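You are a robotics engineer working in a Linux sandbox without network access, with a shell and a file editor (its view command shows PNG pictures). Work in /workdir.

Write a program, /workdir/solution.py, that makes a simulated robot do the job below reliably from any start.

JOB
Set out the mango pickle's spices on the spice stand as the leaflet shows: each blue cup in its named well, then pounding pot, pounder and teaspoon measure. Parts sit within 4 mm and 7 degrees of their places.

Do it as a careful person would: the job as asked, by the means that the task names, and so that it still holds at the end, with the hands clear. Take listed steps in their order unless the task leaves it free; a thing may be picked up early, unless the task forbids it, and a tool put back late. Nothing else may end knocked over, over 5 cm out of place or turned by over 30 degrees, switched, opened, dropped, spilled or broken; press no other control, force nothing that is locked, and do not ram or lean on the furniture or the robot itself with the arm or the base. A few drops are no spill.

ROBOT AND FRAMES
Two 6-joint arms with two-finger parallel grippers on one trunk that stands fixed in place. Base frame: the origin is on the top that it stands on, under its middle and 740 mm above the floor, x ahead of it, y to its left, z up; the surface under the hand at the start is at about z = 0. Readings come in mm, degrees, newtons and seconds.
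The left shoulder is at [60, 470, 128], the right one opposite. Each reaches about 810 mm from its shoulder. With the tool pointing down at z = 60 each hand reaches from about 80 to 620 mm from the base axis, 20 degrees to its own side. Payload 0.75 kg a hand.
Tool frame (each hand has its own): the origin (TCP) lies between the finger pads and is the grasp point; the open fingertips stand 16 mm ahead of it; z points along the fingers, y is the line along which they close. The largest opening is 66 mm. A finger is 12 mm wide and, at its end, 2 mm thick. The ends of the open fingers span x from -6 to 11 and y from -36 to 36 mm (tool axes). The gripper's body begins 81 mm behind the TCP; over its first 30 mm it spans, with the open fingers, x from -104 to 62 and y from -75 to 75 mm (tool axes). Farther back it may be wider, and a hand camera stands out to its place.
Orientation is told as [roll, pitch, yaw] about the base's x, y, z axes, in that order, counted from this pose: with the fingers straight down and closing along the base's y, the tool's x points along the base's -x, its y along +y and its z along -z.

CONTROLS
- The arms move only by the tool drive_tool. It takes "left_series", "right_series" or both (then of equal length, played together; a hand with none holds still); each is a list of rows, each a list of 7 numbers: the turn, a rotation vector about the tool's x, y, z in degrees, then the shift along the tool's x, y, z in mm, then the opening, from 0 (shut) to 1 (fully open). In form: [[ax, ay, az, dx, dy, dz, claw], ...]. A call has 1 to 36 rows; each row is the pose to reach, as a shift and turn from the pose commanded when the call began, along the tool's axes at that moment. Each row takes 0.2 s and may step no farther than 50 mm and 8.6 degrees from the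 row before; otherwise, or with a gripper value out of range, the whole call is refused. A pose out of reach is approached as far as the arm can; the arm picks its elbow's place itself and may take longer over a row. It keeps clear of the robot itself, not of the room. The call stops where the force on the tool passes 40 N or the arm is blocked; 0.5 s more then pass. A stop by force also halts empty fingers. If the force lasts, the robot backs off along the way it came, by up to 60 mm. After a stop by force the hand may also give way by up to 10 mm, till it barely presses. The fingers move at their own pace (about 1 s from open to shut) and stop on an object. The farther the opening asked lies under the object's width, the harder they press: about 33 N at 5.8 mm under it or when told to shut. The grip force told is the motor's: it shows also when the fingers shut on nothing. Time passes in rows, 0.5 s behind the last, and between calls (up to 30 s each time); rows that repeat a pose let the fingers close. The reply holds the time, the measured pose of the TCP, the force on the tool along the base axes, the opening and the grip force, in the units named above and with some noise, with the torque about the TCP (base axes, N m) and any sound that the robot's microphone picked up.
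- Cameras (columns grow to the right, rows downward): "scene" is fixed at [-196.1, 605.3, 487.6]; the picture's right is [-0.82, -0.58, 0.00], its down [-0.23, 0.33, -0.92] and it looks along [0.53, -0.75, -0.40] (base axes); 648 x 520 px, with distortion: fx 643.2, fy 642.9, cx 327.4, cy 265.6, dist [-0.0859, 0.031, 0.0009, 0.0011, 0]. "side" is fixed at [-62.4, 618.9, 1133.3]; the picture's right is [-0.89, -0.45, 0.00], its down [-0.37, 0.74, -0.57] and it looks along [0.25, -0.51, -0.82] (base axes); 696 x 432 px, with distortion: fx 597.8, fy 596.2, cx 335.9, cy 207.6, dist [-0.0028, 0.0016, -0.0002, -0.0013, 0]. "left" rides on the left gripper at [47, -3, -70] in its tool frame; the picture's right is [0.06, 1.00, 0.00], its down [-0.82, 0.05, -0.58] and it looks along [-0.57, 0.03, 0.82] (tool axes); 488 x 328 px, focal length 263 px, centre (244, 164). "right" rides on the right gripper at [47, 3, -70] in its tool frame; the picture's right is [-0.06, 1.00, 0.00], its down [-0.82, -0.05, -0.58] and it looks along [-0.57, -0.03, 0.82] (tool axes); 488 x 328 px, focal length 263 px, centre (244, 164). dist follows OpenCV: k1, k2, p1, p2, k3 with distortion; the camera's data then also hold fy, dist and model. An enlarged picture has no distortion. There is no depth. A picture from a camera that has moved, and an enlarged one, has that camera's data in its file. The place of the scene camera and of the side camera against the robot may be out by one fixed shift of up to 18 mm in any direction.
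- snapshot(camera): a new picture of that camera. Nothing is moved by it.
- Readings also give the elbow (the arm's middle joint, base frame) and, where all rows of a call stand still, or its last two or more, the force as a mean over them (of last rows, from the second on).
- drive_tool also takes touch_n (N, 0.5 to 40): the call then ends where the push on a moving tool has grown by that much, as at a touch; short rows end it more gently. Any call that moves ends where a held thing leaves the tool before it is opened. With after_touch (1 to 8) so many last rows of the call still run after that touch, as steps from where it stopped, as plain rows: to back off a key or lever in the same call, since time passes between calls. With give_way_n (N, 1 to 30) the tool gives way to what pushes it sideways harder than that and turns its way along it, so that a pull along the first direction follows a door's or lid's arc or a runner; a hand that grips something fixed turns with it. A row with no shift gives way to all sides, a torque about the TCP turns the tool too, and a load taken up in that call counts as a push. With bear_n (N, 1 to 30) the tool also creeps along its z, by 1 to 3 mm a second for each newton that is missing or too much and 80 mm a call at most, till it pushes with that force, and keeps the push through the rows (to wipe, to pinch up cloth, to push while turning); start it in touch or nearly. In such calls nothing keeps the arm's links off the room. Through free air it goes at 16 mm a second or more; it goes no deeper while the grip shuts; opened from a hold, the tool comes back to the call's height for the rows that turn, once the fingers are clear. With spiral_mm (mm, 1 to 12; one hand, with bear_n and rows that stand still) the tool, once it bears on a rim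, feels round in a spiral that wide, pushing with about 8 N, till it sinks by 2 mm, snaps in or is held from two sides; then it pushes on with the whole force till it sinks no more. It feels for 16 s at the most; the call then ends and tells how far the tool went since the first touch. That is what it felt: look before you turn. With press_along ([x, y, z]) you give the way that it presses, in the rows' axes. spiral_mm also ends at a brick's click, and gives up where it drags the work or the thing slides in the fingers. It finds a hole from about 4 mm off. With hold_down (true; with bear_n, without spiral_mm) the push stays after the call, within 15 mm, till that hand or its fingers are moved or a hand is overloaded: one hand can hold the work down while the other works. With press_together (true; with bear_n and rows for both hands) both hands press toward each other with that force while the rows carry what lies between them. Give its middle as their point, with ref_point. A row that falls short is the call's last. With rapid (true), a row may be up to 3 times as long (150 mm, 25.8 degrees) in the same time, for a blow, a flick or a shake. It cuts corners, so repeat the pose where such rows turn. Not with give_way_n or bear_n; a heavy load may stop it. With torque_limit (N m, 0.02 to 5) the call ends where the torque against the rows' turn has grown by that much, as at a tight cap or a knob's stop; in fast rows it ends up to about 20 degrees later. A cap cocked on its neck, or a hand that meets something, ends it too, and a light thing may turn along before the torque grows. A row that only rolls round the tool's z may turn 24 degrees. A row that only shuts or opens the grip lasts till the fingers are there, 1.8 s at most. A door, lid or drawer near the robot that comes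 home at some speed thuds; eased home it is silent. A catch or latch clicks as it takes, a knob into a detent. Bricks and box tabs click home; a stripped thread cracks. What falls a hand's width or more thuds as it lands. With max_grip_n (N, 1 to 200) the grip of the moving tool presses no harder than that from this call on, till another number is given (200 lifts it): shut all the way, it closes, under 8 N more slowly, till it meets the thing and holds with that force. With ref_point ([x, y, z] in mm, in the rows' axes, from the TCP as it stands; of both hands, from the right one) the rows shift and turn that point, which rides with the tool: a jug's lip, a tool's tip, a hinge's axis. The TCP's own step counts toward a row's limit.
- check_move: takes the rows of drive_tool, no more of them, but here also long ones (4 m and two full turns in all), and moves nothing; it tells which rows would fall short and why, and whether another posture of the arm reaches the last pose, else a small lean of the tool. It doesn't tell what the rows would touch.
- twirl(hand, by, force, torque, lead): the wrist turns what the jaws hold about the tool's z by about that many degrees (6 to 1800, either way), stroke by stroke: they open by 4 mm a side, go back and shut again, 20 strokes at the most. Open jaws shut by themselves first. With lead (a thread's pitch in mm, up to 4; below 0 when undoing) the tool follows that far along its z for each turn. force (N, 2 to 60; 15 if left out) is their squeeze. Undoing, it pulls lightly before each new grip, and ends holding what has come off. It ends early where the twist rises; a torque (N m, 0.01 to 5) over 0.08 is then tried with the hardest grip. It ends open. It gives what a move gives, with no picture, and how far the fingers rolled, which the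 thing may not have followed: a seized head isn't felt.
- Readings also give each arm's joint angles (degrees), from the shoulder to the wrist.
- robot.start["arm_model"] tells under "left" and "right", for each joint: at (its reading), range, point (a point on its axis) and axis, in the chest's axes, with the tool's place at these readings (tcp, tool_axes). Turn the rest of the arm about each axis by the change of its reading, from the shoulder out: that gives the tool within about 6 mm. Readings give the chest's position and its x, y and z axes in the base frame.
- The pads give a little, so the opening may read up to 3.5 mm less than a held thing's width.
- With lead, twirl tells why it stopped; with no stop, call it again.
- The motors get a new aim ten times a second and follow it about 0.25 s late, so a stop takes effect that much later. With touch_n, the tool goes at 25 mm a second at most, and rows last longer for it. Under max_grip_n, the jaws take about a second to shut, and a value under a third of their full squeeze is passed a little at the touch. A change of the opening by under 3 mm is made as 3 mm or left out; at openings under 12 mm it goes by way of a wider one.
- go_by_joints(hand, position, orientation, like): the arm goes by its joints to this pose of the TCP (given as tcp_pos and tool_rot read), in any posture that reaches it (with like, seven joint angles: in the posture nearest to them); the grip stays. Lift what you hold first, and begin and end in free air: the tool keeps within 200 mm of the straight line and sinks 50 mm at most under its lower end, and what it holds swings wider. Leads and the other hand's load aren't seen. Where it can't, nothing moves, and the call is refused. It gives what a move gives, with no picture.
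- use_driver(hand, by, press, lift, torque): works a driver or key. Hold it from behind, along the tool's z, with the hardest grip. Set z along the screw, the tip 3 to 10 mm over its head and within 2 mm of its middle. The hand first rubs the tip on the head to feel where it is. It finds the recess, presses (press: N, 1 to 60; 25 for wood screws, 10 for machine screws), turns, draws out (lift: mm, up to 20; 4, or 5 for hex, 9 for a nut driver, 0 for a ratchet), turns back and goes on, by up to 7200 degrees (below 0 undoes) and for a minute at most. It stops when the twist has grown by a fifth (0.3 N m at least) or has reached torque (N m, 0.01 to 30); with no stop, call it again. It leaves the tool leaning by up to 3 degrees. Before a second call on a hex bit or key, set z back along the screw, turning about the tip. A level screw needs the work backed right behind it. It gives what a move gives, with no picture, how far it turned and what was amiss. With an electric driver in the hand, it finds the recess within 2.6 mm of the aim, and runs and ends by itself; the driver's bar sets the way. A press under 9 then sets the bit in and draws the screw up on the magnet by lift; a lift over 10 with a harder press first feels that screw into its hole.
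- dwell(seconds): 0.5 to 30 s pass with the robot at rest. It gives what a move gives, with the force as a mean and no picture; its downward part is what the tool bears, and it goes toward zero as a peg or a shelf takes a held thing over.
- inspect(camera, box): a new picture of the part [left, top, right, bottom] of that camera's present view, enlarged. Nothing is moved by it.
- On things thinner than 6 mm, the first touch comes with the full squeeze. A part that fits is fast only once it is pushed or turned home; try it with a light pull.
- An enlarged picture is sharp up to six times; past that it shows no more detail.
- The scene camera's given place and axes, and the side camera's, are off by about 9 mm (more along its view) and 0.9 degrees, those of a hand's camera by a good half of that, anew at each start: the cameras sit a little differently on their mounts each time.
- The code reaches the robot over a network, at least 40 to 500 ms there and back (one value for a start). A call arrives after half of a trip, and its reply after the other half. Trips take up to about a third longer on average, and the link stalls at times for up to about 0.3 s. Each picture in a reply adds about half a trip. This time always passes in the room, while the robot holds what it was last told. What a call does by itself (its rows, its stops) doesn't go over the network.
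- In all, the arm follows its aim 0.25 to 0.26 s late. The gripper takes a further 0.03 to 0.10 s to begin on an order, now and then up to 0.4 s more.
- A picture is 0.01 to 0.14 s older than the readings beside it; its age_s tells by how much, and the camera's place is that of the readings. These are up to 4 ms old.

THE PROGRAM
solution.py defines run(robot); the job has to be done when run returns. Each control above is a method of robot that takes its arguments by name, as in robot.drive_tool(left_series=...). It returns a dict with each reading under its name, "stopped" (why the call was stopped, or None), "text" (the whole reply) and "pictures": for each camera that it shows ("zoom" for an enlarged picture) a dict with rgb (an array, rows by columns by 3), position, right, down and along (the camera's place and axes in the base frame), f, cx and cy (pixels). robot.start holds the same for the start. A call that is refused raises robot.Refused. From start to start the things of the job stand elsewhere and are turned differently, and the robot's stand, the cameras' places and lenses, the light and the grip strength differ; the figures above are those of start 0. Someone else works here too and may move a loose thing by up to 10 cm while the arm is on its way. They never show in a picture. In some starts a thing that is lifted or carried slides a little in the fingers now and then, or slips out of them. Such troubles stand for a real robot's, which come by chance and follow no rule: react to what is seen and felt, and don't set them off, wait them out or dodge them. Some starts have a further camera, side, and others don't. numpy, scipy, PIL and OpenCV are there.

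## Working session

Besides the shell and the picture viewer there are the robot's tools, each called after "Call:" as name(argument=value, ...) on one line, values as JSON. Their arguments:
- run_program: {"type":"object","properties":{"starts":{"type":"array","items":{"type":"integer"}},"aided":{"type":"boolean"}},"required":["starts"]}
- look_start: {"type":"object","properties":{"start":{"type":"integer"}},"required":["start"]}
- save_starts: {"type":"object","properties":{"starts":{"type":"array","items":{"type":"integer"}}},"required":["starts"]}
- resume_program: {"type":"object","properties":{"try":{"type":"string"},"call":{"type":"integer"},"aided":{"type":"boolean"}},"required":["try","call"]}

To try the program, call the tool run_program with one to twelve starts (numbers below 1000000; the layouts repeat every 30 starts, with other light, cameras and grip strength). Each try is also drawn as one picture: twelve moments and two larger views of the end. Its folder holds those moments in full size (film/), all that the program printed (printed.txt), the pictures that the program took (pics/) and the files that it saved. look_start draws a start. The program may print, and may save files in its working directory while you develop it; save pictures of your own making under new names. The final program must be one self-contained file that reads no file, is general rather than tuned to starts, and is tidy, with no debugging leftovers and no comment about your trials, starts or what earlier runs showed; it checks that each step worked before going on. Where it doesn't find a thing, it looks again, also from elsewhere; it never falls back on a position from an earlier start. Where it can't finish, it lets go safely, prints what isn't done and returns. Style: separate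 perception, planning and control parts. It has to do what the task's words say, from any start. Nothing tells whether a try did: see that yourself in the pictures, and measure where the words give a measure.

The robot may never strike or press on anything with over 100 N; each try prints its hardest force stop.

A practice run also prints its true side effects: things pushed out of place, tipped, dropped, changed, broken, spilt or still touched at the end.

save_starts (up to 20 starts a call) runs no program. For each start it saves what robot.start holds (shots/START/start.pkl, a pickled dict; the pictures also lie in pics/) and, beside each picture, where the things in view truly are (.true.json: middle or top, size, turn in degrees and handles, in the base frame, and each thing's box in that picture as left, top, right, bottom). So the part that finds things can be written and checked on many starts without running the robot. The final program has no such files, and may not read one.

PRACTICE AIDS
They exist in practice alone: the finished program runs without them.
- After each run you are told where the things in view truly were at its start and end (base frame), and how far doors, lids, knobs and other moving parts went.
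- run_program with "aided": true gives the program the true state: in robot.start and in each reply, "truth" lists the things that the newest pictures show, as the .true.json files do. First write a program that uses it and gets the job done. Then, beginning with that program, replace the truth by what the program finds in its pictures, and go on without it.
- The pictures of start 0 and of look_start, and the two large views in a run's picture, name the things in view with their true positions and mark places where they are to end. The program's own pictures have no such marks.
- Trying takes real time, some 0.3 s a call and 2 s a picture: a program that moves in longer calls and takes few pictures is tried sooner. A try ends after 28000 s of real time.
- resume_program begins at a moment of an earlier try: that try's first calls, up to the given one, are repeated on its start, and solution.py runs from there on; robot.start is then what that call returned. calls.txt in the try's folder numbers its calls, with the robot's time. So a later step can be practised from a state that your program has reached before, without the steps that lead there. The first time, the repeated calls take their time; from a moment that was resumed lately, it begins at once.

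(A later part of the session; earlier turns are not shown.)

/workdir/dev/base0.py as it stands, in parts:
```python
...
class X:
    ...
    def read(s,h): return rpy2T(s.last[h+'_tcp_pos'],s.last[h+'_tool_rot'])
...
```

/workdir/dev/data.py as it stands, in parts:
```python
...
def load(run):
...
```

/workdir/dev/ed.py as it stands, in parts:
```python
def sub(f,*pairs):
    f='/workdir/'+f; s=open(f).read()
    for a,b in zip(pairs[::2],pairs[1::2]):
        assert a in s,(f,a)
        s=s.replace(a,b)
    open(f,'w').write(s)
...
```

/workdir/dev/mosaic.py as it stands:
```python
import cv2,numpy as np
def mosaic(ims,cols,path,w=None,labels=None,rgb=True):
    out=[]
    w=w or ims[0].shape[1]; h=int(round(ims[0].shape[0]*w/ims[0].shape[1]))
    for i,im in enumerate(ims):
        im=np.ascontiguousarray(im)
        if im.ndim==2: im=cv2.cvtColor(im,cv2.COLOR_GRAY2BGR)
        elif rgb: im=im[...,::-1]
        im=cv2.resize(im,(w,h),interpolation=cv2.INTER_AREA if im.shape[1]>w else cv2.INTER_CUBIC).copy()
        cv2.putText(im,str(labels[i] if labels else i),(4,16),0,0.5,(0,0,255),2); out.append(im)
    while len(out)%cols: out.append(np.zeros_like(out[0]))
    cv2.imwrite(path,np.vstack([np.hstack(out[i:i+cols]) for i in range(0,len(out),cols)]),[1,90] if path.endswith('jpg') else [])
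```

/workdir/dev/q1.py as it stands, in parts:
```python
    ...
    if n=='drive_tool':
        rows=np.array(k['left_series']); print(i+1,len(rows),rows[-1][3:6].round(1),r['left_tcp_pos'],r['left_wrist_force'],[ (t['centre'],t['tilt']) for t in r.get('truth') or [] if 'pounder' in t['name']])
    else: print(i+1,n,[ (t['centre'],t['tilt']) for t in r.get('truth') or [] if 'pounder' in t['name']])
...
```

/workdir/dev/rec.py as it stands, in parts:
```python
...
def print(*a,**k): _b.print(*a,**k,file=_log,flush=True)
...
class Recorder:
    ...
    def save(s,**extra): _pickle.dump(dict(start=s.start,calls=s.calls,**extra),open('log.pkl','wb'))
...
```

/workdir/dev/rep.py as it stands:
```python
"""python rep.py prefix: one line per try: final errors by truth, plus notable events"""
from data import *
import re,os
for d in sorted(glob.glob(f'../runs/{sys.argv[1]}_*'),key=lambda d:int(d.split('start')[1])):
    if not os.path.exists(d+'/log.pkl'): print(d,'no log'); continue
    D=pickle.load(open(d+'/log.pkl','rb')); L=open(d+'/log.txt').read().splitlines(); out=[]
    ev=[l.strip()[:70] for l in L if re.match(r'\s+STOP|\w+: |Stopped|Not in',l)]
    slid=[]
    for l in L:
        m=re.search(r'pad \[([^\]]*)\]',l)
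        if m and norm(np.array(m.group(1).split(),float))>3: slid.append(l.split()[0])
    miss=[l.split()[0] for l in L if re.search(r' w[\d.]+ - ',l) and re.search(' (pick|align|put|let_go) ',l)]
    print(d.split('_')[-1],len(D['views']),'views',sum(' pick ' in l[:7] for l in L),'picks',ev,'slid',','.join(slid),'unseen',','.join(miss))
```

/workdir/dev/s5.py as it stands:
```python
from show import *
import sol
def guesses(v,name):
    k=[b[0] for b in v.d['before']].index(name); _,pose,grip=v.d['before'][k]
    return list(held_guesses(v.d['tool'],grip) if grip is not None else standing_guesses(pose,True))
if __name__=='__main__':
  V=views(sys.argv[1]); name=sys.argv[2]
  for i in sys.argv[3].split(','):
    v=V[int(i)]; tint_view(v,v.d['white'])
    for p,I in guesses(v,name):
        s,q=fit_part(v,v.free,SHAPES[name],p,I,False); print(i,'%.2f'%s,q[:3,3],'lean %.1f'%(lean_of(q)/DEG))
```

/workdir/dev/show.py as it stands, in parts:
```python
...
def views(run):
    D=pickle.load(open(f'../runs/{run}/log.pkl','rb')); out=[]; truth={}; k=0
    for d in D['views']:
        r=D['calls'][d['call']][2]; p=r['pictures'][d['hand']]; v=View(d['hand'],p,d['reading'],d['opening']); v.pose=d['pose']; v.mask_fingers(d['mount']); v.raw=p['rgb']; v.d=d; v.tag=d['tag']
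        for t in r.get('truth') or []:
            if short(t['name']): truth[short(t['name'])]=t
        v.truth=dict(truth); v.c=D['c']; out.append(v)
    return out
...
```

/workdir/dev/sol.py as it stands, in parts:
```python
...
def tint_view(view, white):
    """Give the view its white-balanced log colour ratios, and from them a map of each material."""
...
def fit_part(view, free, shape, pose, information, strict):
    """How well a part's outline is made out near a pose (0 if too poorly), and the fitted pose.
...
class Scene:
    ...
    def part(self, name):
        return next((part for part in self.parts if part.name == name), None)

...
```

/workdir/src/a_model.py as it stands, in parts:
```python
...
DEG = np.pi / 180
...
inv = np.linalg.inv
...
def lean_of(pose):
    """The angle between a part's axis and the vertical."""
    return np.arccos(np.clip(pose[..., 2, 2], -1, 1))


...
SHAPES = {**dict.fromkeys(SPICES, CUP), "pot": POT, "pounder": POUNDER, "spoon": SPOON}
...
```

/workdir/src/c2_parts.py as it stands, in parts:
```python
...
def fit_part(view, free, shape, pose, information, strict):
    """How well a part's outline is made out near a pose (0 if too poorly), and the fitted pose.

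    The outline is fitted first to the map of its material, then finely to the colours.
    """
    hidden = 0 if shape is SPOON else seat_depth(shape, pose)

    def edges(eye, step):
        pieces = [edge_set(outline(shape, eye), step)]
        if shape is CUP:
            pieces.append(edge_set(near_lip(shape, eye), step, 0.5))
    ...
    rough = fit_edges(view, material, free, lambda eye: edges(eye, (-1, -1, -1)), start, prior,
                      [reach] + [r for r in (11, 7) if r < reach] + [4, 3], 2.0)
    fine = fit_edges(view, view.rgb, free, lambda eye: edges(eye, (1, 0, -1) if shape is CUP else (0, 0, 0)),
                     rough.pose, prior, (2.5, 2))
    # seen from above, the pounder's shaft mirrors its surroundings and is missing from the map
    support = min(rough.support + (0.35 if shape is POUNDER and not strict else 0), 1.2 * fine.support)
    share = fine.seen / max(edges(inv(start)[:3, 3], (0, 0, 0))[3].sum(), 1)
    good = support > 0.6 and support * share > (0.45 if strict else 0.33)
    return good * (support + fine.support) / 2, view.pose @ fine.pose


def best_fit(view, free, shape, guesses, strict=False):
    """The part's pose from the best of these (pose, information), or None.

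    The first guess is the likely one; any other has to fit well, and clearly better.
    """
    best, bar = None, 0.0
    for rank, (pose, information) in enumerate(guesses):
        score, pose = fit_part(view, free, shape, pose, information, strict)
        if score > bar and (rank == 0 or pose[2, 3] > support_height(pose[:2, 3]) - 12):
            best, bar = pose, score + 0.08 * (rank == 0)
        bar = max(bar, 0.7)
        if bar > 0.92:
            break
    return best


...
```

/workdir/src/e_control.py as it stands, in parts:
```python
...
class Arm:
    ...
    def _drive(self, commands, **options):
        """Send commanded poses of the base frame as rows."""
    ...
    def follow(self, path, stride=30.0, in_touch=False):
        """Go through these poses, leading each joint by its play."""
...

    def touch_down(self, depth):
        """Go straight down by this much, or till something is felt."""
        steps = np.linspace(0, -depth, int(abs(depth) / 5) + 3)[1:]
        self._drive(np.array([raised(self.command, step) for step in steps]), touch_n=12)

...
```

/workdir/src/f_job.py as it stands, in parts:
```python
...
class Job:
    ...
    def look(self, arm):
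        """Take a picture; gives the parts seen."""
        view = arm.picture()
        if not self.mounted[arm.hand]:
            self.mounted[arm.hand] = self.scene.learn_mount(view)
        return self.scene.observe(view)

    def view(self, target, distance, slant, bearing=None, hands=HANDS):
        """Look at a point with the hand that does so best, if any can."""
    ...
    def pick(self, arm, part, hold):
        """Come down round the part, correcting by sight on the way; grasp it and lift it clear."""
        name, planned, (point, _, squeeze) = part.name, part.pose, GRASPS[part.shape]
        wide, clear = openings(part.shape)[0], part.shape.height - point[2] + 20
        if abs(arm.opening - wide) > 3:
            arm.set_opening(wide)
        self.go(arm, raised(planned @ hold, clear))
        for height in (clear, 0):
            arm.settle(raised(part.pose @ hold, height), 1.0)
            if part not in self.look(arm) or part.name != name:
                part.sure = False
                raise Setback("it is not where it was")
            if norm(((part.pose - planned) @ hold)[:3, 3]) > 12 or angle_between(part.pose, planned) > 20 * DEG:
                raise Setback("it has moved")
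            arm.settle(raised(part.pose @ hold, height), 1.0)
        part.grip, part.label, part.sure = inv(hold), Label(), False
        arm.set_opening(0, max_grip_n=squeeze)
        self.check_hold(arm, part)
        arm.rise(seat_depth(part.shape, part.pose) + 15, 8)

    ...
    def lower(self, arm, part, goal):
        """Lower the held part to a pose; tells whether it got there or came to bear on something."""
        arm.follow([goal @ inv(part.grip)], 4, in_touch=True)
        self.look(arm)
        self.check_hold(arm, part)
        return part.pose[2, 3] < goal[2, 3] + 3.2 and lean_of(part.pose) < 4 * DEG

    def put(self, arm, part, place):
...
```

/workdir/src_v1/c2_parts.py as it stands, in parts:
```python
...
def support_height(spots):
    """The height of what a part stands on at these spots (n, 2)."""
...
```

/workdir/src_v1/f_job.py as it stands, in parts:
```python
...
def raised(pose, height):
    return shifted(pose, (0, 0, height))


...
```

```bash
cd /workdir/dev; cat > s6.py <<'E'
from s5 import *
_fe=sol.fit_edges; last=[]
def fe(*a,**k):
    r=_fe(*a,**k); last.append(r); return r
sol.fit_edges=fe
V=views(sys.argv[1]); name=sys.argv[2]
for i in sys.argv[3].split(','):
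    v=V[int(i)]; tint_view(v,v.d['white'])
    for p,I in guesses(v,name):
        s,q=fit_part(v,v.free,SHAPES[name],p,I,False); print(i,'%.2f'%s,q[:3,3],'lean %.1f'%(lean_of(q)/DEG),'rough %.0f/%.0f fine %.0f/%.0f'%(last[-2].matched,last[-2].seen,last[-1].matched,last[-1].seen))
E
python s6.py 018_start1 pounder 94,95,97,138
python - <<'E'
from data import *
D=pickle.load(open('../runs/018_start10/log.pkl','rb'))
for i in range(248,254):
    n,k,r=D['calls'][i]; print(i+1,n,r.get('left_gripper_width'),r.get('left_grasp_force'),r.get('left_tcp_pos'),r.get('left_wrist_force'),r['stopped'],[ (t['centre'],t['tilt']) for t in r.get('truth') or [] if 'pounder' in t['name']])
E
```

```text
94 0.81 [-77.9   77.48  36.9 ] lean 0.2 rough 46/96 fine 75/94
94 0.71 [-81.85  73.14  34.98] lean 4.4 rough 49/82 fine 55/85
94 0.81 [-77.9   77.48  37.06] lean 0.2 rough 46/96 fine 75/94
94 0.64 [-78.17  76.81  39.34] lean 1.8 rough 31/111 fine 67/103
94 0.00 [-92.4   54.82  34.51] lean 19.4 rough 41/120 fine 45/114
94 0.73 [-72.42  91.46  39.2 ] lean 9.6 rough 36/74 fine 50/75
94 0.00 [-92.45  54.87  33.98] lean 19.7 rough 41/119 fine 44/115
94 0.93 [-56.71 110.25  49.45] lean 25.3 rough 22/33 fine 27/32
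95 1.03 [-74.93  81.21  38.13] lean 2.4 rough 23/28 fine 29/31
95 0.00 [-86.78  61.81  38.18] lean 9.9 rough 17/58 fine 25/56
95 0.00 [-80.69  72.62  44.19] lean 1.3 rough 3/21 fine 4/21
95 1.03 [-75.83  81.44  37.88] lean 2.1 rough 25/29 fine 30/32
95 0.83 [-92.14  57.06  44.32] lean 13.5 rough 28/62 fine 57/67
95 0.86 [-71.25  93.31  41.6 ] lean 10.6 rough 19/29 fine 25/32
95 0.00 [-100.82   45.69   56.46] lean 21.3 rough 19/86 fine 24/82
95 0.00 [-63.74  99.57  50.29] lean 15.9 rough 6/40 fine 19/41
97 0.87 [-77.97  76.78  42.39] lean 0.7 rough 25/28 fine 26/33
97 0.75 [-76.79  80.4   41.69] lean 2.1 rough 15/19 fine 15/22
97 0.75 [-77.93  78.78  42.34] lean 1.0 rough 15/19 fine 15/22
97 0.87 [-77.79  76.72  42.07] lean 0.8 rough 27/30 fine 26/33
97 0.00 [-91.45  56.86  43.4 ] lean 14.2 rough 23/62 fine 22/66
97 0.80 [-71.93  90.45  43.34] lean 8.4 rough 28/31 fine 19/26
97 0.00 [-101.7    42.25   52.32] lean 22.9 rough 8/81 fine 24/82
97 0.00 [-56.79 113.29  57.36] lean 24.9 rough 17/75 fine 28/77
138 0.87 [-76.22  81.99  17.94] lean 3.1 rough 42/58 fine 46/58
138 0.79 [-77.31  79.44  15.75] lean 0.7 rough 29/48 fine 31/43
138 0.62 [-79.91  78.63  23.7 ] lean 3.1 rough 43/60 fine 30/53
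138 0.64 [-77.77  79.57  21.49] lean 0.7 rough 37/72 fine 39/67
138 0.00 [-89.9   58.03  19.3 ] lean 14.0 rough 33/81 fine 34/82
138 0.00 [-71.89  92.45  17.89] lean 9.4 rough 18/43 fine 19/46
138 0.00 [-95.44  52.07  20.53] lean 19.4 rough 32/94 fine 32/104
138 0.66 [-61.47 106.72  22.06] lean 19.7 rough 19/34 fine 21/35
249 snapshot None None None None None [([220.0, 268.0, 61.0], 0)]
250 drive_tool 18.3 33.1 [223.6, 268.3, 111.3] [0.6, -1.0, 3.9] None [([220.0, 268.0, 61.0], 0)]
251 drive_tool 0.0 25.5 [223.4, 268.9, 139.0] [0.2, -0.3, -1.3] stopped in row 6 (left hand): the held thing left the tool; the commanded pose is now the measured one [([220.0, 268.0, 61.0], 0)]
252 drive_tool 65.9 0.0 [223.7, 268.6, 139.5] [0.4, -0.1, 0.2] None [([220.0, 268.0, 61.0], 0)]
253 drive_tool 65.9 0.1 [224.7, 267.2, 194.1] [-0.5, 0.2, -0.9] None [([220.0, 268.0, 61.0], 0)]
254 drive_tool 65.9 0.1 [193.9, 268.1, 130.2] [0.6, 0.0, 0.4] None [([220.0, 268.0, 61.0], 0)]
```

```bash
cd /workdir; cat dev/ed.py; cat > /tmp/e.py <<'E'
import sys; sys.path.insert(0,'dev')
from ed import *
sub('src/c2_parts.py',
'''    """How well a part's outline is made out near a pose (0 if too poorly), and the fitted pose.
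''','''    """How well a part's outline is made out near a pose (0 if too poorly), how much of it, and the fitted pose.
''',
'''/ 2, view.pose @ fine.pose''','''/ 2, fine.matched, view.pose @ fine.pose''',
'''    The first guess is the likely one; any other has to fit well, and clearly better.
    """
    best, bar = None, 0.0
    for rank, (pose, information) in enumerate(guesses):
        score, pose = fit_part(view, free, shape, pose, information, strict)
        if score > bar and (rank == 0 or pose[2, 3] > support_height(pose[:2, 3]) - 12):
            best, bar = pose, score + 0.08 * (rank == 0)
''','''    The first guess is the likely one; any other has to fit well, clearly better, and explain about as much.
    """
    best, bar, least = None, 0.0, 0.0
    for rank, (pose, information) in enumerate(guesses):
        score, matched, pose = fit_part(view, free, shape, pose, information, strict)
        if score > bar and matched > least and (rank == 0 or pose[2, 3] > support_height(pose[:2, 3]) - 12):
            best, bar = pose, score + 0.08 * (rank == 0)
        if rank == 0:
            least = 0.8 * matched
''')
sub('src/e_control.py','''    def touch_down(self, depth):''','''    def nudge_down(self, depth):
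        """Lower the command a little, for a hand that friction has held back."""
        self._drive(np.array([raised(self.command, -depth)] * 2))

    def touch_down(self, depth):''')
sub('src/f_job.py','''        arm.follow([goal @ inv(part.grip)], 4, in_touch=True)
        self.look(arm)
''','''        arm.follow([goal @ inv(part.grip)], 4, in_touch=True)
        if (arm.pose @ part.grip)[2, 3] > goal[2, 3] + 2.2:
            arm.nudge_down(2.5)
        self.look(arm)
''')
E
python /tmp/e.py; python build.py dev/rec.py dev/trace.py; cd dev; cat > slips.py <<'E'
from data import *
import os
for d in sorted(glob.glob('../runs/*')):
    if not os.path.exists(d+'/log.pkl') or not os.path.exists(d+'/log.txt') or 'left the tool' not in open(d+'/log.txt').read(): continue
    D=pickle.load(open(d+'/log.pkl','rb')); g=None
    for i,(n,k,r) in enumerate(D['calls']):
        if n!='drive_tool': continue
        h='left' if 'left_series' in k else 'right'
        if 'max_grip_n' in k: g=r; gi=i
        if r['stopped'] and 'left the tool' in r['stopped']:
            print(d[8:],i+1,'calls since',i-gi,'w',g[h+'_gripper_width'],'dt %.1f'%(r['t']-g['t']),'moved',np.subtract(r[h+'_tcp_pos'],g[h+'_tcp_pos']),r['stopped'][:18],len(k[h+'_series']))
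E
python slips.py; ls ../runs | tr '\n' ' '
```

```text
def sub(f,*pairs):
    f='/workdir/'+f; s=open(f).read()
    for a,b in zip(pairs[::2],pairs[1::2]):
        assert a in s,(f,a)
        s=s.replace(a,b)
    open(f,'w').write(s)
def cut(f,a,b,new):
    f='/workdir/'+f; s=open(f).read(); i=s.index(a); j=s.index(b,i) if b else len(s); open(f,'w').write(s[:i]+new+s[j:])
013_start26 173 calls since 2 w 49.2 dt 3.5 moved [ 2.1 -3.2 66.3] stopped in row 4 ( 23
013_start3 40 calls since 2 w 49.0 dt 5.0 moved [24.2 71.7 55.9] stopped in row 7 ( 24
015_start8 90 calls since 2 w 49.3 dt 3.6 moved [13.7 46.8 62.9] stopped in row 6 ( 13
015_start8 144 calls since 2 w 49.3 dt 3.9 moved [ 10.9 -61.1  70.9] stopped in row 7 ( 23
018_start10 251 calls since 1 w 18.3 dt 1.6 moved [-0.2  0.6 27.7] stopped in row 6 ( 8
018_start6 135 calls since 2 w 49.1 dt 5.7 moved [ 12.2 -63.7  70.5] stopped in row 8 ( 21
003_start3 004_start0 005_start0 005_start2 005_start4 005_start8 006_start23 007_start0 008_start3 009_start3 010_start1 010_start2 010_start20 010_start3 010_start5 010_start7 011_start109 011_start2 011_start20 011_start26 011_start44 011_start71 012_start5 013_start0 013_start13 013_start26 013_start27 013_start3 013_start8 014_start0 014_start8 015_start0 015_start1 015_start17 015_start25 015_start27 015_start8 016_start0 017_start0 017_start3 018_start0 018_start1 018_start10 018_start11 018_start2 018_start4 018_start6 018_start9 
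```

Call:
run_program(starts=[312,314,315,316,318,319,321,322,324,328,329,307])

```text
start 312: the program ran to its end; ended at 643 s after 366 calls; force stops 0; side effects: none; picture: runs/019_start312/film.png
truly, at the start (base frame, mm): turmeric cup middle [93.0, -280.0, 26.0], turned -136.0 degrees; chilli cup middle [76.0, -197.0, 26.0], turned 22.0 degrees; hing cup middle [103.0, 244.0, 26.0], turned -77.0 degrees; mustard cup middle [222.0, 183.0, 26.0], turned 45.0 degrees; salt cup middle [124.0, 173.0, 26.0], turned 95.0 degrees; brass pounding pot middle [187.0, -303.0, 33.0], turned 126.0 degrees; brass pounder middle [220.0, 268.0, 61.0], turned -90.0 degrees; teaspoon measure middle [276.0, -262.0, 16.0], turned -90.0 degrees; spice stand leaflet middle [435.0, 90.0, 133.0], turned -89.0 degrees
truly, at the end (base frame, mm): turmeric cup middle [158.0, 79.0, 48.0], turned -91.0 degrees; chilli cup middle [219.0, 48.0, 48.0], turned -89.0 degrees; hing cup middle [244.0, -17.0, 48.0], turned -91.0 degrees; mustard cup middle [219.0, -81.0, 48.0], turned -91.0 degrees; salt cup middle [158.0, -113.0, 48.0], turned -90.0 degrees; brass pounding pot middle [149.0, -17.0, 55.0], turned 103.0 degrees; brass pounder middle [102.0, 60.0, 71.0], turned -90.0 degrees; teaspoon measure middle [102.0, -84.0, 48.0], turned -90.0 degrees; spice stand leaflet middle [435.0, 90.0, 133.0], turned -89.0 degrees
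pictures 102 calls 366

start 314: the program ran to its end; ended at 696 s after 364 calls; force stops 0; side effects: none; picture: runs/019_start314/film.png
truly, at the start (base frame, mm): turmeric cup middle [214.0, -259.0, 26.0], turned -57.0 degrees; chilli cup middle [274.0, -355.0, 26.0], turned -169.0 degrees; hing cup middle [343.0, 137.0, 26.0], turned -116.0 degrees; mustard cup middle [437.0, 226.0, 26.0], turned 108.0 degrees; salt cup middle [258.0, 133.0, 26.0], turned -74.0 degrees; brass pounding pot middle [350.0, -272.0, 33.0], turned -90.0 degrees; brass pounder middle [370.0, 218.0, 61.0], turned -90.0 degrees; teaspoon measure middle [426.0, -311.0, 16.0], turned -90.0 degrees; spice stand middle [330.0, -67.0, 29.0], turned -90.0 degrees; spice work board middle [330.0, -67.0, 14.0], turned -90.0 degrees; spice stand leaflet middle [591.0, 51.0, 133.0], turned -92.0 degrees
truly, at the end (base frame, mm): turmeric cup middle [308.0, 29.0, 48.0], turned -91.0 degrees; chilli cup middle [370.0, -4.0, 48.0], turned -90.0 degrees; hing cup middle [394.0, -66.0, 48.0], turned -90.0 degrees; mustard cup middle [370.0, -131.0, 48.0], turned -91.0 degrees; salt cup middle [308.0, -162.0, 48.0], turned -91.0 degrees; brass pounding pot middle [298.0, -67.0, 55.0], turned -90.0 degrees; brass pounder middle [252.0, 12.0, 71.0], turned -90.0 degrees; teaspoon measure middle [253.0, -133.0, 48.0], turned -90.0 degrees; steel tray middle [210.0, 705.0, 11.0], turned -90.0 degrees; spice stand middle [330.0, -67.0, 29.0], turned -90.0 degrees; spice work board middle [330.0, -67.0, 14.0], turned -90.0 degrees
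pictures 114 calls 364

start 315: the program ran to its end; ended at 663 s after 280 calls; force stops 0; side effects: none; picture: runs/019_start315/film.png
truly, at the start (base frame, mm): turmeric cup middle [76.0, -271.0, 26.0], turned -162.0 degrees; chilli cup middle [205.0, -302.0, 26.0], turned 19.0 degrees; hing cup middle [54.0, 273.0, 25.0], turned 56.0 degrees; mustard cup middle [156.0, 185.0, 26.0], turned 107.0 degrees; salt cup middle [79.0, 188.0, 26.0], turned -164.0 degrees; brass pounding pot middle [200.0, -222.0, 33.0], turned -90.0 degrees; brass pounder middle [220.0, 268.0, 61.0], turned -90.0 degrees; teaspoon measure middle [277.0, -271.0, 16.0], turned -90.0 degrees
truly, at the end (base frame, mm): turmeric cup middle [158.0, 79.0, 48.0], turned -89.0 degrees; chilli cup middle [219.0, 47.0, 48.0], turned -89.0 degrees; hing cup middle [53.0, 273.0, 25.0], turned 56.0 degrees; mustard cup middle [156.0, 185.0, 26.0], turned 107.0 degrees; salt cup middle [79.0, 188.0, 26.0], turned -164.0 degrees; brass pounding pot middle [200.0, -222.0, 33.0], turned -90.0 degrees; brass pounder middle [220.0, 268.0, 61.0], turned -90.0 degrees; teaspoon measure middle [277.0, -270.0, 16.0], turned -90.0 degrees
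pictures 101 calls 280

start 316: the program ran to its end; ended at 608 s after 348 calls; force stops 0; side effects: none; picture: runs/019_start316/film.png
truly, at the start (base frame, mm): turmeric cup middle [67.0, -248.0, 26.0], turned -176.0 degrees; chilli cup middle [144.0, -318.0, 26.0], turned -167.0 degrees; hing cup middle [276.0, 281.0, 26.0], turned 108.0 degrees; mustard cup middle [80.0, 268.0, 26.0], turned -26.0 degrees; salt cup middle [93.0, 162.0, 26.0], turned 103.0 degrees; brass pounding pot middle [208.0, -243.0, 33.0], turned -79.0 degrees; brass pounder middle [220.0, 268.0, 61.0], turned -90.0 degrees; teaspoon measure middle [276.0, -262.0, 16.0], turned -90.0 degrees; spice stand leaflet middle [450.0, -92.0, 133.0], turned -90.0 degrees
truly, at the end (base frame, mm): turmeric cup middle [158.0, 80.0, 48.0], turned -89.0 degrees; chilli cup middle [219.0, 47.0, 48.0], turned -89.0 degrees; hing cup middle [244.0, -17.0, 48.0], turned -89.0 degrees; mustard cup middle [219.0, -81.0, 48.0], turned -92.0 degrees; salt cup middle [158.0, -113.0, 48.0], turned -90.0 degrees; brass pounding pot middle [148.0, -16.0, 55.0], turned -78.0 degrees; brass pounder middle [103.0, 62.0, 71.0], turned -90.0 degrees; teaspoon measure middle [102.0, -84.0, 48.0], turned -90.0 degrees; spice stand leaflet middle [450.0, -92.0, 133.0], turned -90.0 degrees
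pictures 105 calls 348

start 318: the program ran to its end; ended at 690 s after 374 calls; force stops 0; side effects: none; picture: runs/019_start318/film.png
truly, at the start (base frame, mm): turmeric cup middle [63.0, -308.0, 26.0], turned 160.0 degrees; chilli cup middle [208.0, -299.0, 26.0], turned -49.0 degrees; hing cup middle [88.0, 264.0, 26.0], turned 31.0 degrees; mustard cup middle [192.0, 183.0, 26.0], turned -83.0 degrees; salt cup middle [108.0, 183.0, 26.0], turned -74.0 degrees; brass pounding pot middle [74.0, -210.0, 33.0], turned 67.0 degrees; brass pounder middle [220.0, 268.0, 61.0], turned -90.0 degrees; teaspoon measure middle [276.0, -262.0, 16.0], turned -90.0 degrees; spice stand leaflet middle [441.0, 11.0, 133.0], turned -98.0 degrees
truly, at the end (base frame, mm): turmeric cup middle [158.0, 78.0, 48.0], turned -89.0 degrees; chilli cup middle [220.0, 48.0, 48.0], turned -91.0 degrees; hing cup middle [245.0, -17.0, 48.0], turned -88.0 degrees; mustard cup middle [219.0, -81.0, 48.0], turned -91.0 degrees; salt cup middle [158.0, -112.0, 48.0], turned -91.0 degrees; brass pounding pot middle [148.0, -16.0, 55.0], turned 66.0 degrees; brass pounder middle [102.0, 61.0, 71.0], turned -91.0 degrees; teaspoon measure middle [102.0, -82.0, 48.0], turned -90.0 degrees
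pictures 97 calls 374

start 319: the program ran to its end; ended at 285 s after 147 calls; force stops 0; side effects: none; picture: runs/019_start319/film.png
truly, at the start (base frame, mm): turmeric cup middle [69.0, -311.0, 26.0], turned 58.0 degrees; chilli cup middle [185.0, -309.0, 26.0], turned -101.0 degrees; hing cup middle [108.0, 268.0, 26.0], turned -92.0 degrees; mustard cup middle [236.0, 208.0, 26.0], turned 88.0 degrees; salt cup middle [108.0, 183.0, 26.0], turned -74.0 degrees; brass pounding pot middle [160.0, -217.0, 33.0], turned 36.0 degrees; brass pounder middle [220.0, 268.0, 61.0], turned -90.0 degrees; teaspoon measure middle [276.0, -262.0, 16.0], turned -90.0 degrees; spice stand leaflet middle [440.0, 86.0, 133.0], turned -94.0 degrees
truly, at the end (base frame, mm): turmeric cup middle [158.0, 79.0, 48.0], turned -88.0 degrees; chilli cup middle [185.0, -309.0, 26.0], turned -101.0 degrees; hing cup middle [108.0, 268.0, 26.0], turned -92.0 degrees; mustard cup middle [236.0, 208.0, 26.0], turned 88.0 degrees; salt cup middle [108.0, 183.0, 26.0], turned -74.0 degrees; brass pounding pot middle [160.0, -217.0, 33.0], turned 36.0 degrees; brass pounder middle [220.0, 268.0, 61.0], turned -90.0 degrees; teaspoon measure middle [276.0, -261.0, 16.0], turned -90.0 degrees; spice stand leaflet middle [440.0, 86.0, 133.0], turned -94.0 degrees
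pictures 43 calls 147

start 321: the program ran to its end; ended at 545 s after 319 calls; force stops 0; side effects: none; picture: runs/019_start321/film.png
truly, at the start (base frame, mm): turmeric cup middle [101.0, -245.0, 26.0], turned 76.0 degrees; chilli cup middle [185.0, -309.0, 26.0], turned -101.0 degrees; hing cup middle [77.0, 282.0, 26.0], turned 113.0 degrees; mustard cup middle [257.0, 194.0, 26.0], turned -51.0 degrees; salt cup middle [131.0, 179.0, 26.0], turned 28.0 degrees; brass pounding pot middle [200.0, -222.0, 33.0], turned -90.0 degrees; brass pounder middle [220.0, 268.0, 61.0], turned -90.0 degrees; teaspoon measure middle [297.0, -314.0, 16.0], turned -178.0 degrees
truly, at the end (base frame, mm): turmeric cup middle [158.0, 78.0, 48.0], turned -94.0 degrees; chilli cup middle [220.0, 47.0, 48.0], turned -91.0 degrees; hing cup middle [244.0, -18.0, 48.0], turned -90.0 degrees; mustard cup middle [219.0, -81.0, 48.0], turned -94.0 degrees; salt cup middle [157.0, -112.0, 48.0], turned -88.0 degrees; brass pounding pot middle [147.0, -18.0, 55.0], turned -90.0 degrees; brass pounder middle [102.0, 61.0, 71.0], turned -91.0 degrees; teaspoon measure middle [102.0, -84.0, 48.0], turned -90.0 degrees
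pictures 88 calls 319

start 322: the program ran to its end; ended at 661 s after 403 calls; force stops 0; side effects: none; picture: runs/019_start322/film.png
truly, at the start (base frame, mm): turmeric cup middle [109.0, -308.0, 26.0], turned 93.0 degrees; chilli cup middle [216.0, -291.0, 26.0], turned -92.0 degrees; hing cup middle [108.0, 268.0, 26.0], turned -92.0 degrees; mustard cup middle [262.0, 202.0, 26.0], turned 137.0 degrees; salt cup middle [76.0, 178.0, 26.0], turned 165.0 degrees; brass pounding pot middle [141.0, -214.0, 33.0], turned -16.0 degrees; brass pounder middle [220.0, 268.0, 61.0], turned -90.0 degrees; teaspoon measure middle [276.0, -262.0, 16.0], turned -90.0 degrees
truly, at the end (base frame, mm): turmeric cup middle [158.0, 79.0, 48.0], turned -92.0 degrees; chilli cup middle [220.0, 47.0, 48.0], turned -89.0 degrees; hing cup middle [244.0, -18.0, 48.0], turned -90.0 degrees; mustard cup middle [219.0, -82.0, 48.0], turned -89.0 degrees; salt cup middle [158.0, -112.0, 48.0], turned -92.0 degrees; brass pounding pot middle [149.0, -16.0, 55.0], turned -17.0 degrees; brass pounder middle [102.0, 61.0, 71.0], turned -90.0 degrees; teaspoon measure middle [103.0, -84.0, 48.0], turned -90.0 degrees
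pictures 131 calls 403

start 324: the program ran to its end; ended at 184 s after 83 calls; force stops 0; side effects: none; picture: runs/019_start324/film.png
truly, at the start (base frame, mm): turmeric cup middle [172.0, -353.0, 26.0], turned -112.0 degrees; chilli cup middle [245.0, -342.0, 26.0], turned -5.0 degrees; hing cup middle [244.0, 230.0, 26.0], turned -96.0 degrees; mustard cup middle [379.0, 226.0, 26.0], turned -106.0 degrees; salt cup middle [172.0, 125.0, 26.0], turned 175.0 degrees; brass pounding pot middle [220.0, -272.0, 33.0], turned 173.0 degrees; brass pounder middle [320.0, 218.0, 61.0], turned -90.0 degrees; teaspoon measure middle [376.0, -311.0, 16.0], turned -90.0 degrees; spice stand middle [280.0, -67.0, 29.0], turned -90.0 degrees; spice work board middle [280.0, -67.0, 14.0], turned -90.0 degrees; spice stand leaflet middle [559.0, -86.0, 133.0], turned -86.0 degrees
truly, at the end (base frame, mm): turmeric cup middle [172.0, -353.0, 26.0], turned -112.0 degrees; chilli cup middle [245.0, -342.0, 26.0], turned -5.0 degrees; hing cup middle [244.0, 230.0, 26.0], turned -96.0 degrees; mustard cup middle [379.0, 226.0, 26.0], turned -106.0 degrees; salt cup middle [172.0, 125.0, 26.0], turned 175.0 degrees; brass pounding pot middle [220.0, -272.0, 33.0], turned 173.0 degrees; brass pounder middle [320.0, 218.0, 61.0], turned -90.0 degrees; teaspoon measure middle [376.0, -311.0, 16.0], turned -90.0 degrees; spice stand middle [280.0, -67.0, 29.0], turned -90.0 degrees; spice work board middle [280.0, -67.0, 14.0], turned -90.0 degrees; steel tray middle [160.0, 705.0, 11.0], turned -90.0 degrees
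pictures 20 calls 63

start 328: the program ran to its end; ended at 757 s after 415 calls; force stops 0; side effects: none; picture: runs/019_start328/film.png
truly, at the start (base frame, mm): turmeric cup middle [233.0, -276.0, 26.0], turned -84.0 degrees; chilli cup middle [240.0, -361.0, 26.0], turned -158.0 degrees; hing cup middle [242.0, 227.0, 26.0], turned 99.0 degrees; mustard cup middle [342.0, 133.0, 26.0], turned -83.0 degrees; salt cup middle [258.0, 133.0, 26.0], turned -74.0 degrees; brass pounding pot middle [350.0, -272.0, 33.0], turned -90.0 degrees; brass pounder middle [370.0, 218.0, 61.0], turned -90.0 degrees; teaspoon measure middle [426.0, -336.0, 16.0], turned -91.0 degrees; spice stand middle [330.0, -67.0, 29.0], turned -90.0 degrees; spice work board middle [330.0, -67.0, 14.0], turned -90.0 degrees; spice stand leaflet middle [601.0, -141.0, 133.0], turned -88.0 degrees
truly, at the end (base frame, mm): turmeric cup middle [308.0, 29.0, 48.0], turned -91.0 degrees; chilli cup middle [370.0, -3.0, 48.0], turned -89.0 degrees; hing cup middle [393.0, -66.0, 48.0], turned -88.0 degrees; mustard cup middle [368.0, -131.0, 48.0], turned -90.0 degrees; salt cup middle [309.0, -161.0, 48.0], turned -90.0 degrees; brass pounding pot middle [298.0, -67.0, 55.0], turned -90.0 degrees; brass pounder middle [252.0, 11.0, 71.0], turned -90.0 degrees; teaspoon measure middle [253.0, -134.0, 48.0], turned -90.0 degrees; spice stand leaflet middle [601.0, -141.0, 133.0], turned -88.0 degrees; spice stand middle [330.0, -67.0, 29.0], turned -90.0 degrees; spice work board middle [330.0, -67.0, 14.0], turned -90.0 degrees
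pictures 120 calls 415

start 329: the program ran to its end; ended at 956 s after 505 calls; force stops 0; side effects: none; picture: runs/019_start329/film.png
truly, at the start (base frame, mm): turmeric cup middle [71.0, -243.0, 26.0], turned -34.0 degrees; chilli cup middle [80.0, -324.0, 26.0], turned -74.0 degrees; hing cup middle [157.0, 182.0, 26.0], turned -94.0 degrees; mustard cup middle [294.0, 282.0, 26.0], turned -87.0 degrees; salt cup middle [268.0, 207.0, 26.0], turned -28.0 degrees; brass pounding pot middle [163.0, -315.0, 33.0], turned -169.0 degrees; brass pounder middle [220.0, 268.0, 61.0], turned -90.0 degrees; teaspoon measure middle [276.0, -262.0, 16.0], turned -90.0 degrees; spice stand leaflet middle [445.0, -57.0, 133.0], turned -97.0 degrees
truly, at the end (base frame, mm): turmeric cup middle [158.0, 77.0, 48.0], turned -89.0 degrees; chilli cup middle [220.0, 46.0, 48.0], turned -90.0 degrees; hing cup middle [244.0, -18.0, 48.0], turned -91.0 degrees; mustard cup middle [219.0, -81.0, 48.0], turned -91.0 degrees; salt cup middle [158.0, -112.0, 48.0], turned -90.0 degrees; brass pounding pot middle [148.0, -16.0, 55.0], turned 171.0 degrees; brass pounder middle [102.0, 61.0, 71.0], turned -91.0 degrees; teaspoon measure middle [103.0, -83.0, 48.0], turned -90.0 degrees; spice stand leaflet middle [445.0, -57.0, 133.0], turned -97.0 degrees
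pictures 134 calls 505

start 307: the program ran to its end; ended at 702 s after 405 calls; force stops 0; side effects: none; picture: runs/019_start307/film.png
truly, at the start (base frame, mm): turmeric cup middle [81.0, -286.0, 26.0], turned -136.0 degrees; chilli cup middle [185.0, -309.0, 26.0], turned -101.0 degrees; hing cup middle [81.0, 287.0, 26.0], turned -91.0 degrees; mustard cup middle [192.0, 183.0, 26.0], turned -83.0 degrees; salt cup middle [108.0, 183.0, 26.0], turned -74.0 degrees; brass pounding pot middle [197.0, -239.0, 33.0], turned 2.0 degrees; brass pounder middle [220.0, 268.0, 61.0], turned -90.0 degrees; teaspoon measure middle [276.0, -262.0, 16.0], turned -90.0 degrees; spice stand leaflet middle [455.0, -104.0, 133.0], turned -94.0 degrees
truly, at the end (base frame, mm): turmeric cup middle [159.0, 78.0, 48.0], turned -91.0 degrees; chilli cup middle [219.0, 48.0, 48.0], turned -90.0 degrees; hing cup middle [245.0, -18.0, 48.0], turned -91.0 degrees; mustard cup middle [218.0, -81.0, 48.0], turned -89.0 degrees; salt cup middle [158.0, -112.0, 48.0], turned -91.0 degrees; brass pounding pot middle [149.0, -17.0, 55.0], turned 2.0 degrees; brass pounder middle [102.0, 60.0, 71.0], turned -90.0 degrees; teaspoon measure middle [103.0, -84.0, 48.0], turned -90.0 degrees; spice stand leaflet middle [455.0, -104.0, 133.0], turned -94.0 degrees
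pictures 116 calls 405
```

```bash
cd /workdir/dev; python rep.py 019 | cut -c1-420; cd ..; cat runs/019_start324/log.txt | cut -c1-150; tail -32 runs/019_start319/log.txt | cut -c1-150
```

```text
start307 116 views 10 picks ['STOP 103 stopped in row 5 (right hand): the held thing left the tool; ', 'chilli: the right arm stopped: stopped in row 5 (right hand): the held', 'STOP 118 stopped in row 4 (right hand): the arm was blocked (upper arm', 'chilli: the right arm stopped: stopped in row 4 (right hand): the arm '] slid  unseen 
start312 102 views 11 picks ['STOP 259 stopped in row 5 (right hand): the held thing left the tool; ', 'pot: the right arm stopped: stopped in row 5 (right hand): the held th'] slid 87 unseen 
start314 114 views 11 picks [] slid 101 unseen 
start315 101 views 2 picks ['hing: its label was not made out', 'hing: its label was not made out', 'hing: its label was not made out', 'hing: its label was not made out', 'hing: its label was not made out', 'hing: its label was not made out', 'hing: its label was not made out', 'hing: its label was not made out', 'hing: its label was not made out', 'Stopped: the hing could not be brought to its place.', 'Not in plac
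start316 105 views 10 picks ['spoon: no hand can take it to its place', 'spoon: no hand can take it to its place'] slid  unseen 
start318 97 views 9 picks ['STOP 76 stopped in row 8 (right hand): the arm was blocked (upper arm ', 'chilli: the right arm stopped: stopped in row 8 (right hand): the arm ', 'STOP 281 stopped in row 6 (left hand): the held thing left the tool; t', 'pounder: the left arm stopped: stopped in row 6 (left hand): the held '] slid 16,17,18,19,20 unseen 
start319 43 views 1 picks ['STOP 32 stopped in row 15 (right hand): the arm was blocked (upper arm', 'turmeric: the right arm stopped: stopped in row 15 (right hand): the a', 'STOP 35 stopped in row 4 (right hand): the arm was blocked (upper arm ', 'turmeric: the right arm stopped: stopped in row 4 (right hand): the ar', 'STOP 86 stopped in row 8 (right hand): the arm was blocked (upper arm ', 'chilli: the right arm 
start321 88 views 10 picks ['salt: it is not where it was', 'STOP 250 stopped in row 7 (left hand): the held thing left the tool; t', 'pounder: the left arm stopped: stopped in row 7 (left hand): the held '] slid 17,18,19,20,56,57,58 unseen 
start322 131 views 12 picks [] slid 16,17,18,19,47,48,49,50 unseen 
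start324 20 views 1 picks ['turmeric: drive_tool was refused: row 1 steps farther than a row can; ', 'turmeric: drive_tool was refused: row 1 steps farther than a row can; ', 'turmeric: drive_tool was refused: row 1 steps farther than a row can; ', 'turmeric: drive_tool was refused: row 1 steps farther than a row can; ', 'turmeric: drive_tool was refused: row 1 steps farther than a row can; ', 'turmeric: drive_tool w
start328 120 views 12 picks [] slid 95 unseen 
start329 134 views 15 picks ['STOP 127 stopped in row 8 (right hand): the held thing left the tool; ', 'chilli: the right arm stopped: stopped in row 8 (right hand): the held', 'hing: it is not where it was'] slid 77,117,118,119 unseen 
  0 c6 r find_stand reg 286/0.96 n2 w66.1 
  1 c8 r calibrate  reg 260/0.90 n2 w66.1 
  2 c10 r calibrate  reg 263/0.90 n2 w66.1 
  3 c12 r calibrate  reg 264/0.89 n3 w66.1 
  4 c14 r prepare    reg 173/0.93 n4 w66.1 
  5 c16 r prepare    reg 31/0.69 n4 w66.1 
  6 c19 l calibrate  reg 205/0.87 n4 w66.1 
  7 c21 l calibrate  reg 235/0.87 n4 w66.1 
  8 c23 l calibrate  reg 250/0.90 n4 w66.1 
  9 c25 l prepare    reg 162/0.94 n6 w66.1 
 10 c27 l prepare    reg 34/1.00 n7 w66.1 
== turmeric
 11 c29 l search     reg 0/0.00 n7 w66.1 
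 12 c33 r search     reg 154/0.90 n8 w66.1 S [-107.7 -287.5 9.5] yaw -0.0 lean 0.0 lab 179.5
 13 c36 r read_label reg 0/0.00 n8 w66.1 S [-108.1 -287.3 8.6] yaw 0.0 lean 0.0 lab 179.5
 14 c38 r read_label reg 0/0.00 n8 w66.1 S [-108.4 -287.3 8.5] yaw 0.0 lean 0.0 lab 179.5
 15 c40 r read_label reg 0/0.00 n8 w66.1 S [-108.5 -287.2 8.3] yaw 0.0 lean 0.0 lab 179.5
 16 c42 r read_label reg 0/0.00 n8 w66.1 S [-108.3 -287.3 8.4] yaw 0.0 lean 0.0 lab 179.5
 17 c45 r read_label reg 154/0.94 n8 w66.1 S [-108.3 -287.3 8.4] yaw 0.0 lean 0.0 lab 61.5
 18 c48 r read_label reg 0/0.00 n8 w66.1 S [-108.3 -287.3 8.4] yaw -24.0 lean 0.0 lab 4.0
 19 c51 r read_label reg 0/0.00 n8 w66.1 S [-108.4 -287.0 7.7] yaw -24.0 lean 0.0 lab 4.0
 pick right turmeric tool [-34.0 20.0 0.0]
turmeric: drive_tool was refused: row 1 steps farther than a row can; nothing moved
turmeric: drive_tool was refused: row 1 steps farther than a row can; nothing moved
turmeric: drive_tool was refused: row 1 steps farther than a row can; nothing moved
turmeric: drive_tool was refused: row 1 steps farther than a row can; nothing moved
turmeric: drive_tool was refused: row 1 steps farther than a row can; nothing moved
turmeric: drive_tool was refused: row 1 steps farther than a row can; nothing moved
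turmeric: drive_tool was refused: row 1 steps farther than a row can; nothing moved
turmeric: drive_tool was refused: row 1 steps farther than a row can; nothing moved
turmeric: drive_tool was refused: row 1 steps farther than a row can; nothing moved
Stopped: the turmeric could not be brought to its place.
Not in place: turmeric, chilli, hing, mustard, salt, pot, pounder, spoon.
   STOP 100 stopped in row 8 (right hand): the arm was blocked (upper arm on something outside); the commanded pose is now the measured one
chilli: the right arm stopped: stopped in row 8 (right hand): the arm was blocked (upper arm on something outside); the commanded pose is now the meas
 31 c104 r read_label reg 0/0.00 n8 w66.0 S [4.5 -293.4 8.0] yaw -10.0 lean 0.0 lab 3.0
 32 c106 r read_label reg 0/0.00 n8 w66.0 S [4.5 -293.4 7.9] yaw -10.0 lean 0.0 lab 3.0
   STOP 107 stopped in row 8 (right hand): the arm was blocked (upper arm on something outside); the commanded pose is now the measured one
chilli: the right arm stopped: stopped in row 8 (right hand): the arm was blocked (upper arm on something outside); the commanded pose is now the meas
   STOP 109 stopped in row 5 (right hand): the arm was blocked (upper arm on something outside); the commanded pose is now the measured one
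 33 c111 r read_label reg 0/0.00 n8 w66.0 S [4.3 -293.3 8.2] yaw -10.0 lean 0.0 lab 3.0
 34 c113 r read_label reg 0/0.00 n8 w66.0 S [4.4 -293.3 8.2] yaw -10.0 lean 0.0 lab 3.0
   STOP 114 stopped in row 8 (right hand): the arm was blocked (upper arm on something outside); the commanded pose is now the measured one
chilli: the right arm stopped: stopped in row 8 (right hand): the arm was blocked (upper arm on something outside); the commanded pose is now the meas
   STOP 116 stopped in row 8 (right hand): the arm was blocked (upper arm on something outside); the commanded pose is now the measured one
 35 c118 r read_label reg 0/0.00 n8 w66.0 S [4.3 -293.3 8.3] yaw -10.0 lean 0.0 lab 3.0
 36 c120 r read_label reg 0/0.00 n8 w66.0 S [4.5 -293.4 7.7] yaw -10.0 lean 0.0 lab 3.0
   STOP 121 stopped in row 8 (right hand): the arm was blocked (upper arm on something outside); the commanded pose is now the measured one
chilli: the right arm stopped: stopped in row 8 (right hand): the arm was blocked (upper arm on something outside); the commanded pose is now the meas
   STOP 123 stopped in row 7 (right hand): the arm was blocked (upper arm on something outside); the commanded pose is now the measured one
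 37 c125 r read_label reg 0/0.00 n8 w66.0 S [4.8 -293.2 8.0] yaw -10.0 lean 0.0 lab 3.0
 38 c127 r read_label reg 0/0.00 n8 w66.0 S [4.4 -293.2 8.2] yaw -10.0 lean 0.0 lab 3.0
   STOP 128 stopped in row 8 (right hand): the arm was blocked (upper arm on something outside); the commanded pose is now the measured one
chilli: the right arm stopped: stopped in row 8 (right hand): the arm was blocked (upper arm on something outside); the commanded pose is now the meas
 39 c132 r read_label reg 0/0.00 n8 w66.0 S [4.6 -293.3 8.1] yaw -10.0 lean 0.0 lab 3.0
 40 c134 r read_label reg 0/0.00 n8 w66.0 S [4.5 -293.1 8.0] yaw -10.0 lean 0.0 lab 3.0
   STOP 135 stopped in row 7 (right hand): the arm was blocked (upper arm on something outside); the commanded pose is now the measured one
chilli: the right arm stopped: stopped in row 7 (right hand): the arm was blocked (upper arm on something outside); the commanded pose is now the meas
   STOP 137 stopped in row 7 (right hand): the arm was blocked (upper arm on something outside); the commanded pose is now the measured one
 41 c139 r read_label reg 0/0.00 n8 w66.0 S [4.1 -293.6 8.7] yaw -10.0 lean 0.0 lab 3.0
 42 c141 r read_label reg 0/0.00 n8 w66.0 S [4.4 -293.3 8.2] yaw -10.0 lean 0.0 lab 3.0
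   STOP 142 stopped in row 8 (right hand): the arm was blocked (upper arm on something outside); the commanded pose is now the measured one
chilli: the right arm stopped: stopped in row 8 (right hand): the arm was blocked (upper arm on something outside); the commanded pose is now the meas
Stopped: the chilli could not be brought to its place.
Not in place: chilli, hing, mustard, salt, pot, pounder, spoon.
```

```bash
cd /workdir/dev; cat > blk.py <<'E'
from data import *
import os
free=[];blk=[]
for d in sorted(glob.glob('../runs/*')):
    if not os.path.exists(d+'/log.pkl'): continue
    D=pickle.load(open(d+'/log.pkl','rb'))
    for i,(n,k,r) in enumerate(D['calls']):
        if 'right_elbow' not in r or 'right_series' not in k: continue
        row=(d[8:],i+1,r['right_joint angles'],r['right_elbow'],r['right_tcp_pos'],r['right_tool_rot'])
        if r['stopped'] and 'blocked' in r['stopped']: blk.append(row+(r['stopped'],))
        else: free.append(row)
pickle.dump((free,blk),open('blk.pkl','wb'))
for b in blk: print(*b[:6],b[6][42:80])
E
python blk.py | awk 'NR<=16'; python - <<'E'
import pickle,numpy as np
free,blk=pickle.load(open('/workdir/dev/blk.pkl','rb'))
print(len(free),len(blk))
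for f in sorted(free,key=lambda f:f[3][1])[:14]: print(*f)
E
```

```text
Traceback (most recent call last):
  File "/workdir/dev/blk.py", line 7, in <module>
    for i,(n,k,r) in enumerate(D['calls']):
                               ~^^^^^^^^^
KeyError: 'calls'
Traceback (most recent call last):
  File "<stdin>", line 2, in <module>
FileNotFoundError: [Errno 2] No such file or directory: '/workdir/dev/blk.pkl'
```

```bash
cd /workdir/dev; python - <<'E'
from PIL import Image
a=Image.open('../start0/pics/000_scene.png'); b=Image.open('../start0/pics/000_side.png')
im=Image.new('RGB',(a.width+b.width,520)); im.paste(a,(0,0)); im.paste(b,(a.width,0)); im.save('../view/b.jpg')
E
ls ../runs/019_start319 ../runs/019_start319/film
```

```text
../runs/019_start319:
calls.txt
film
film.png
log.pkl
log.txt
pics
printed.txt
solution.py

../runs/019_start319/film:
00_0s.png
01_22s.png
02_45s.png
03_64s.png
04_85s.png
05_110s.png
06_133s.png
07_158s.png
08_190s.png
09_213s.png
10_252s.png
11_285s.png
```

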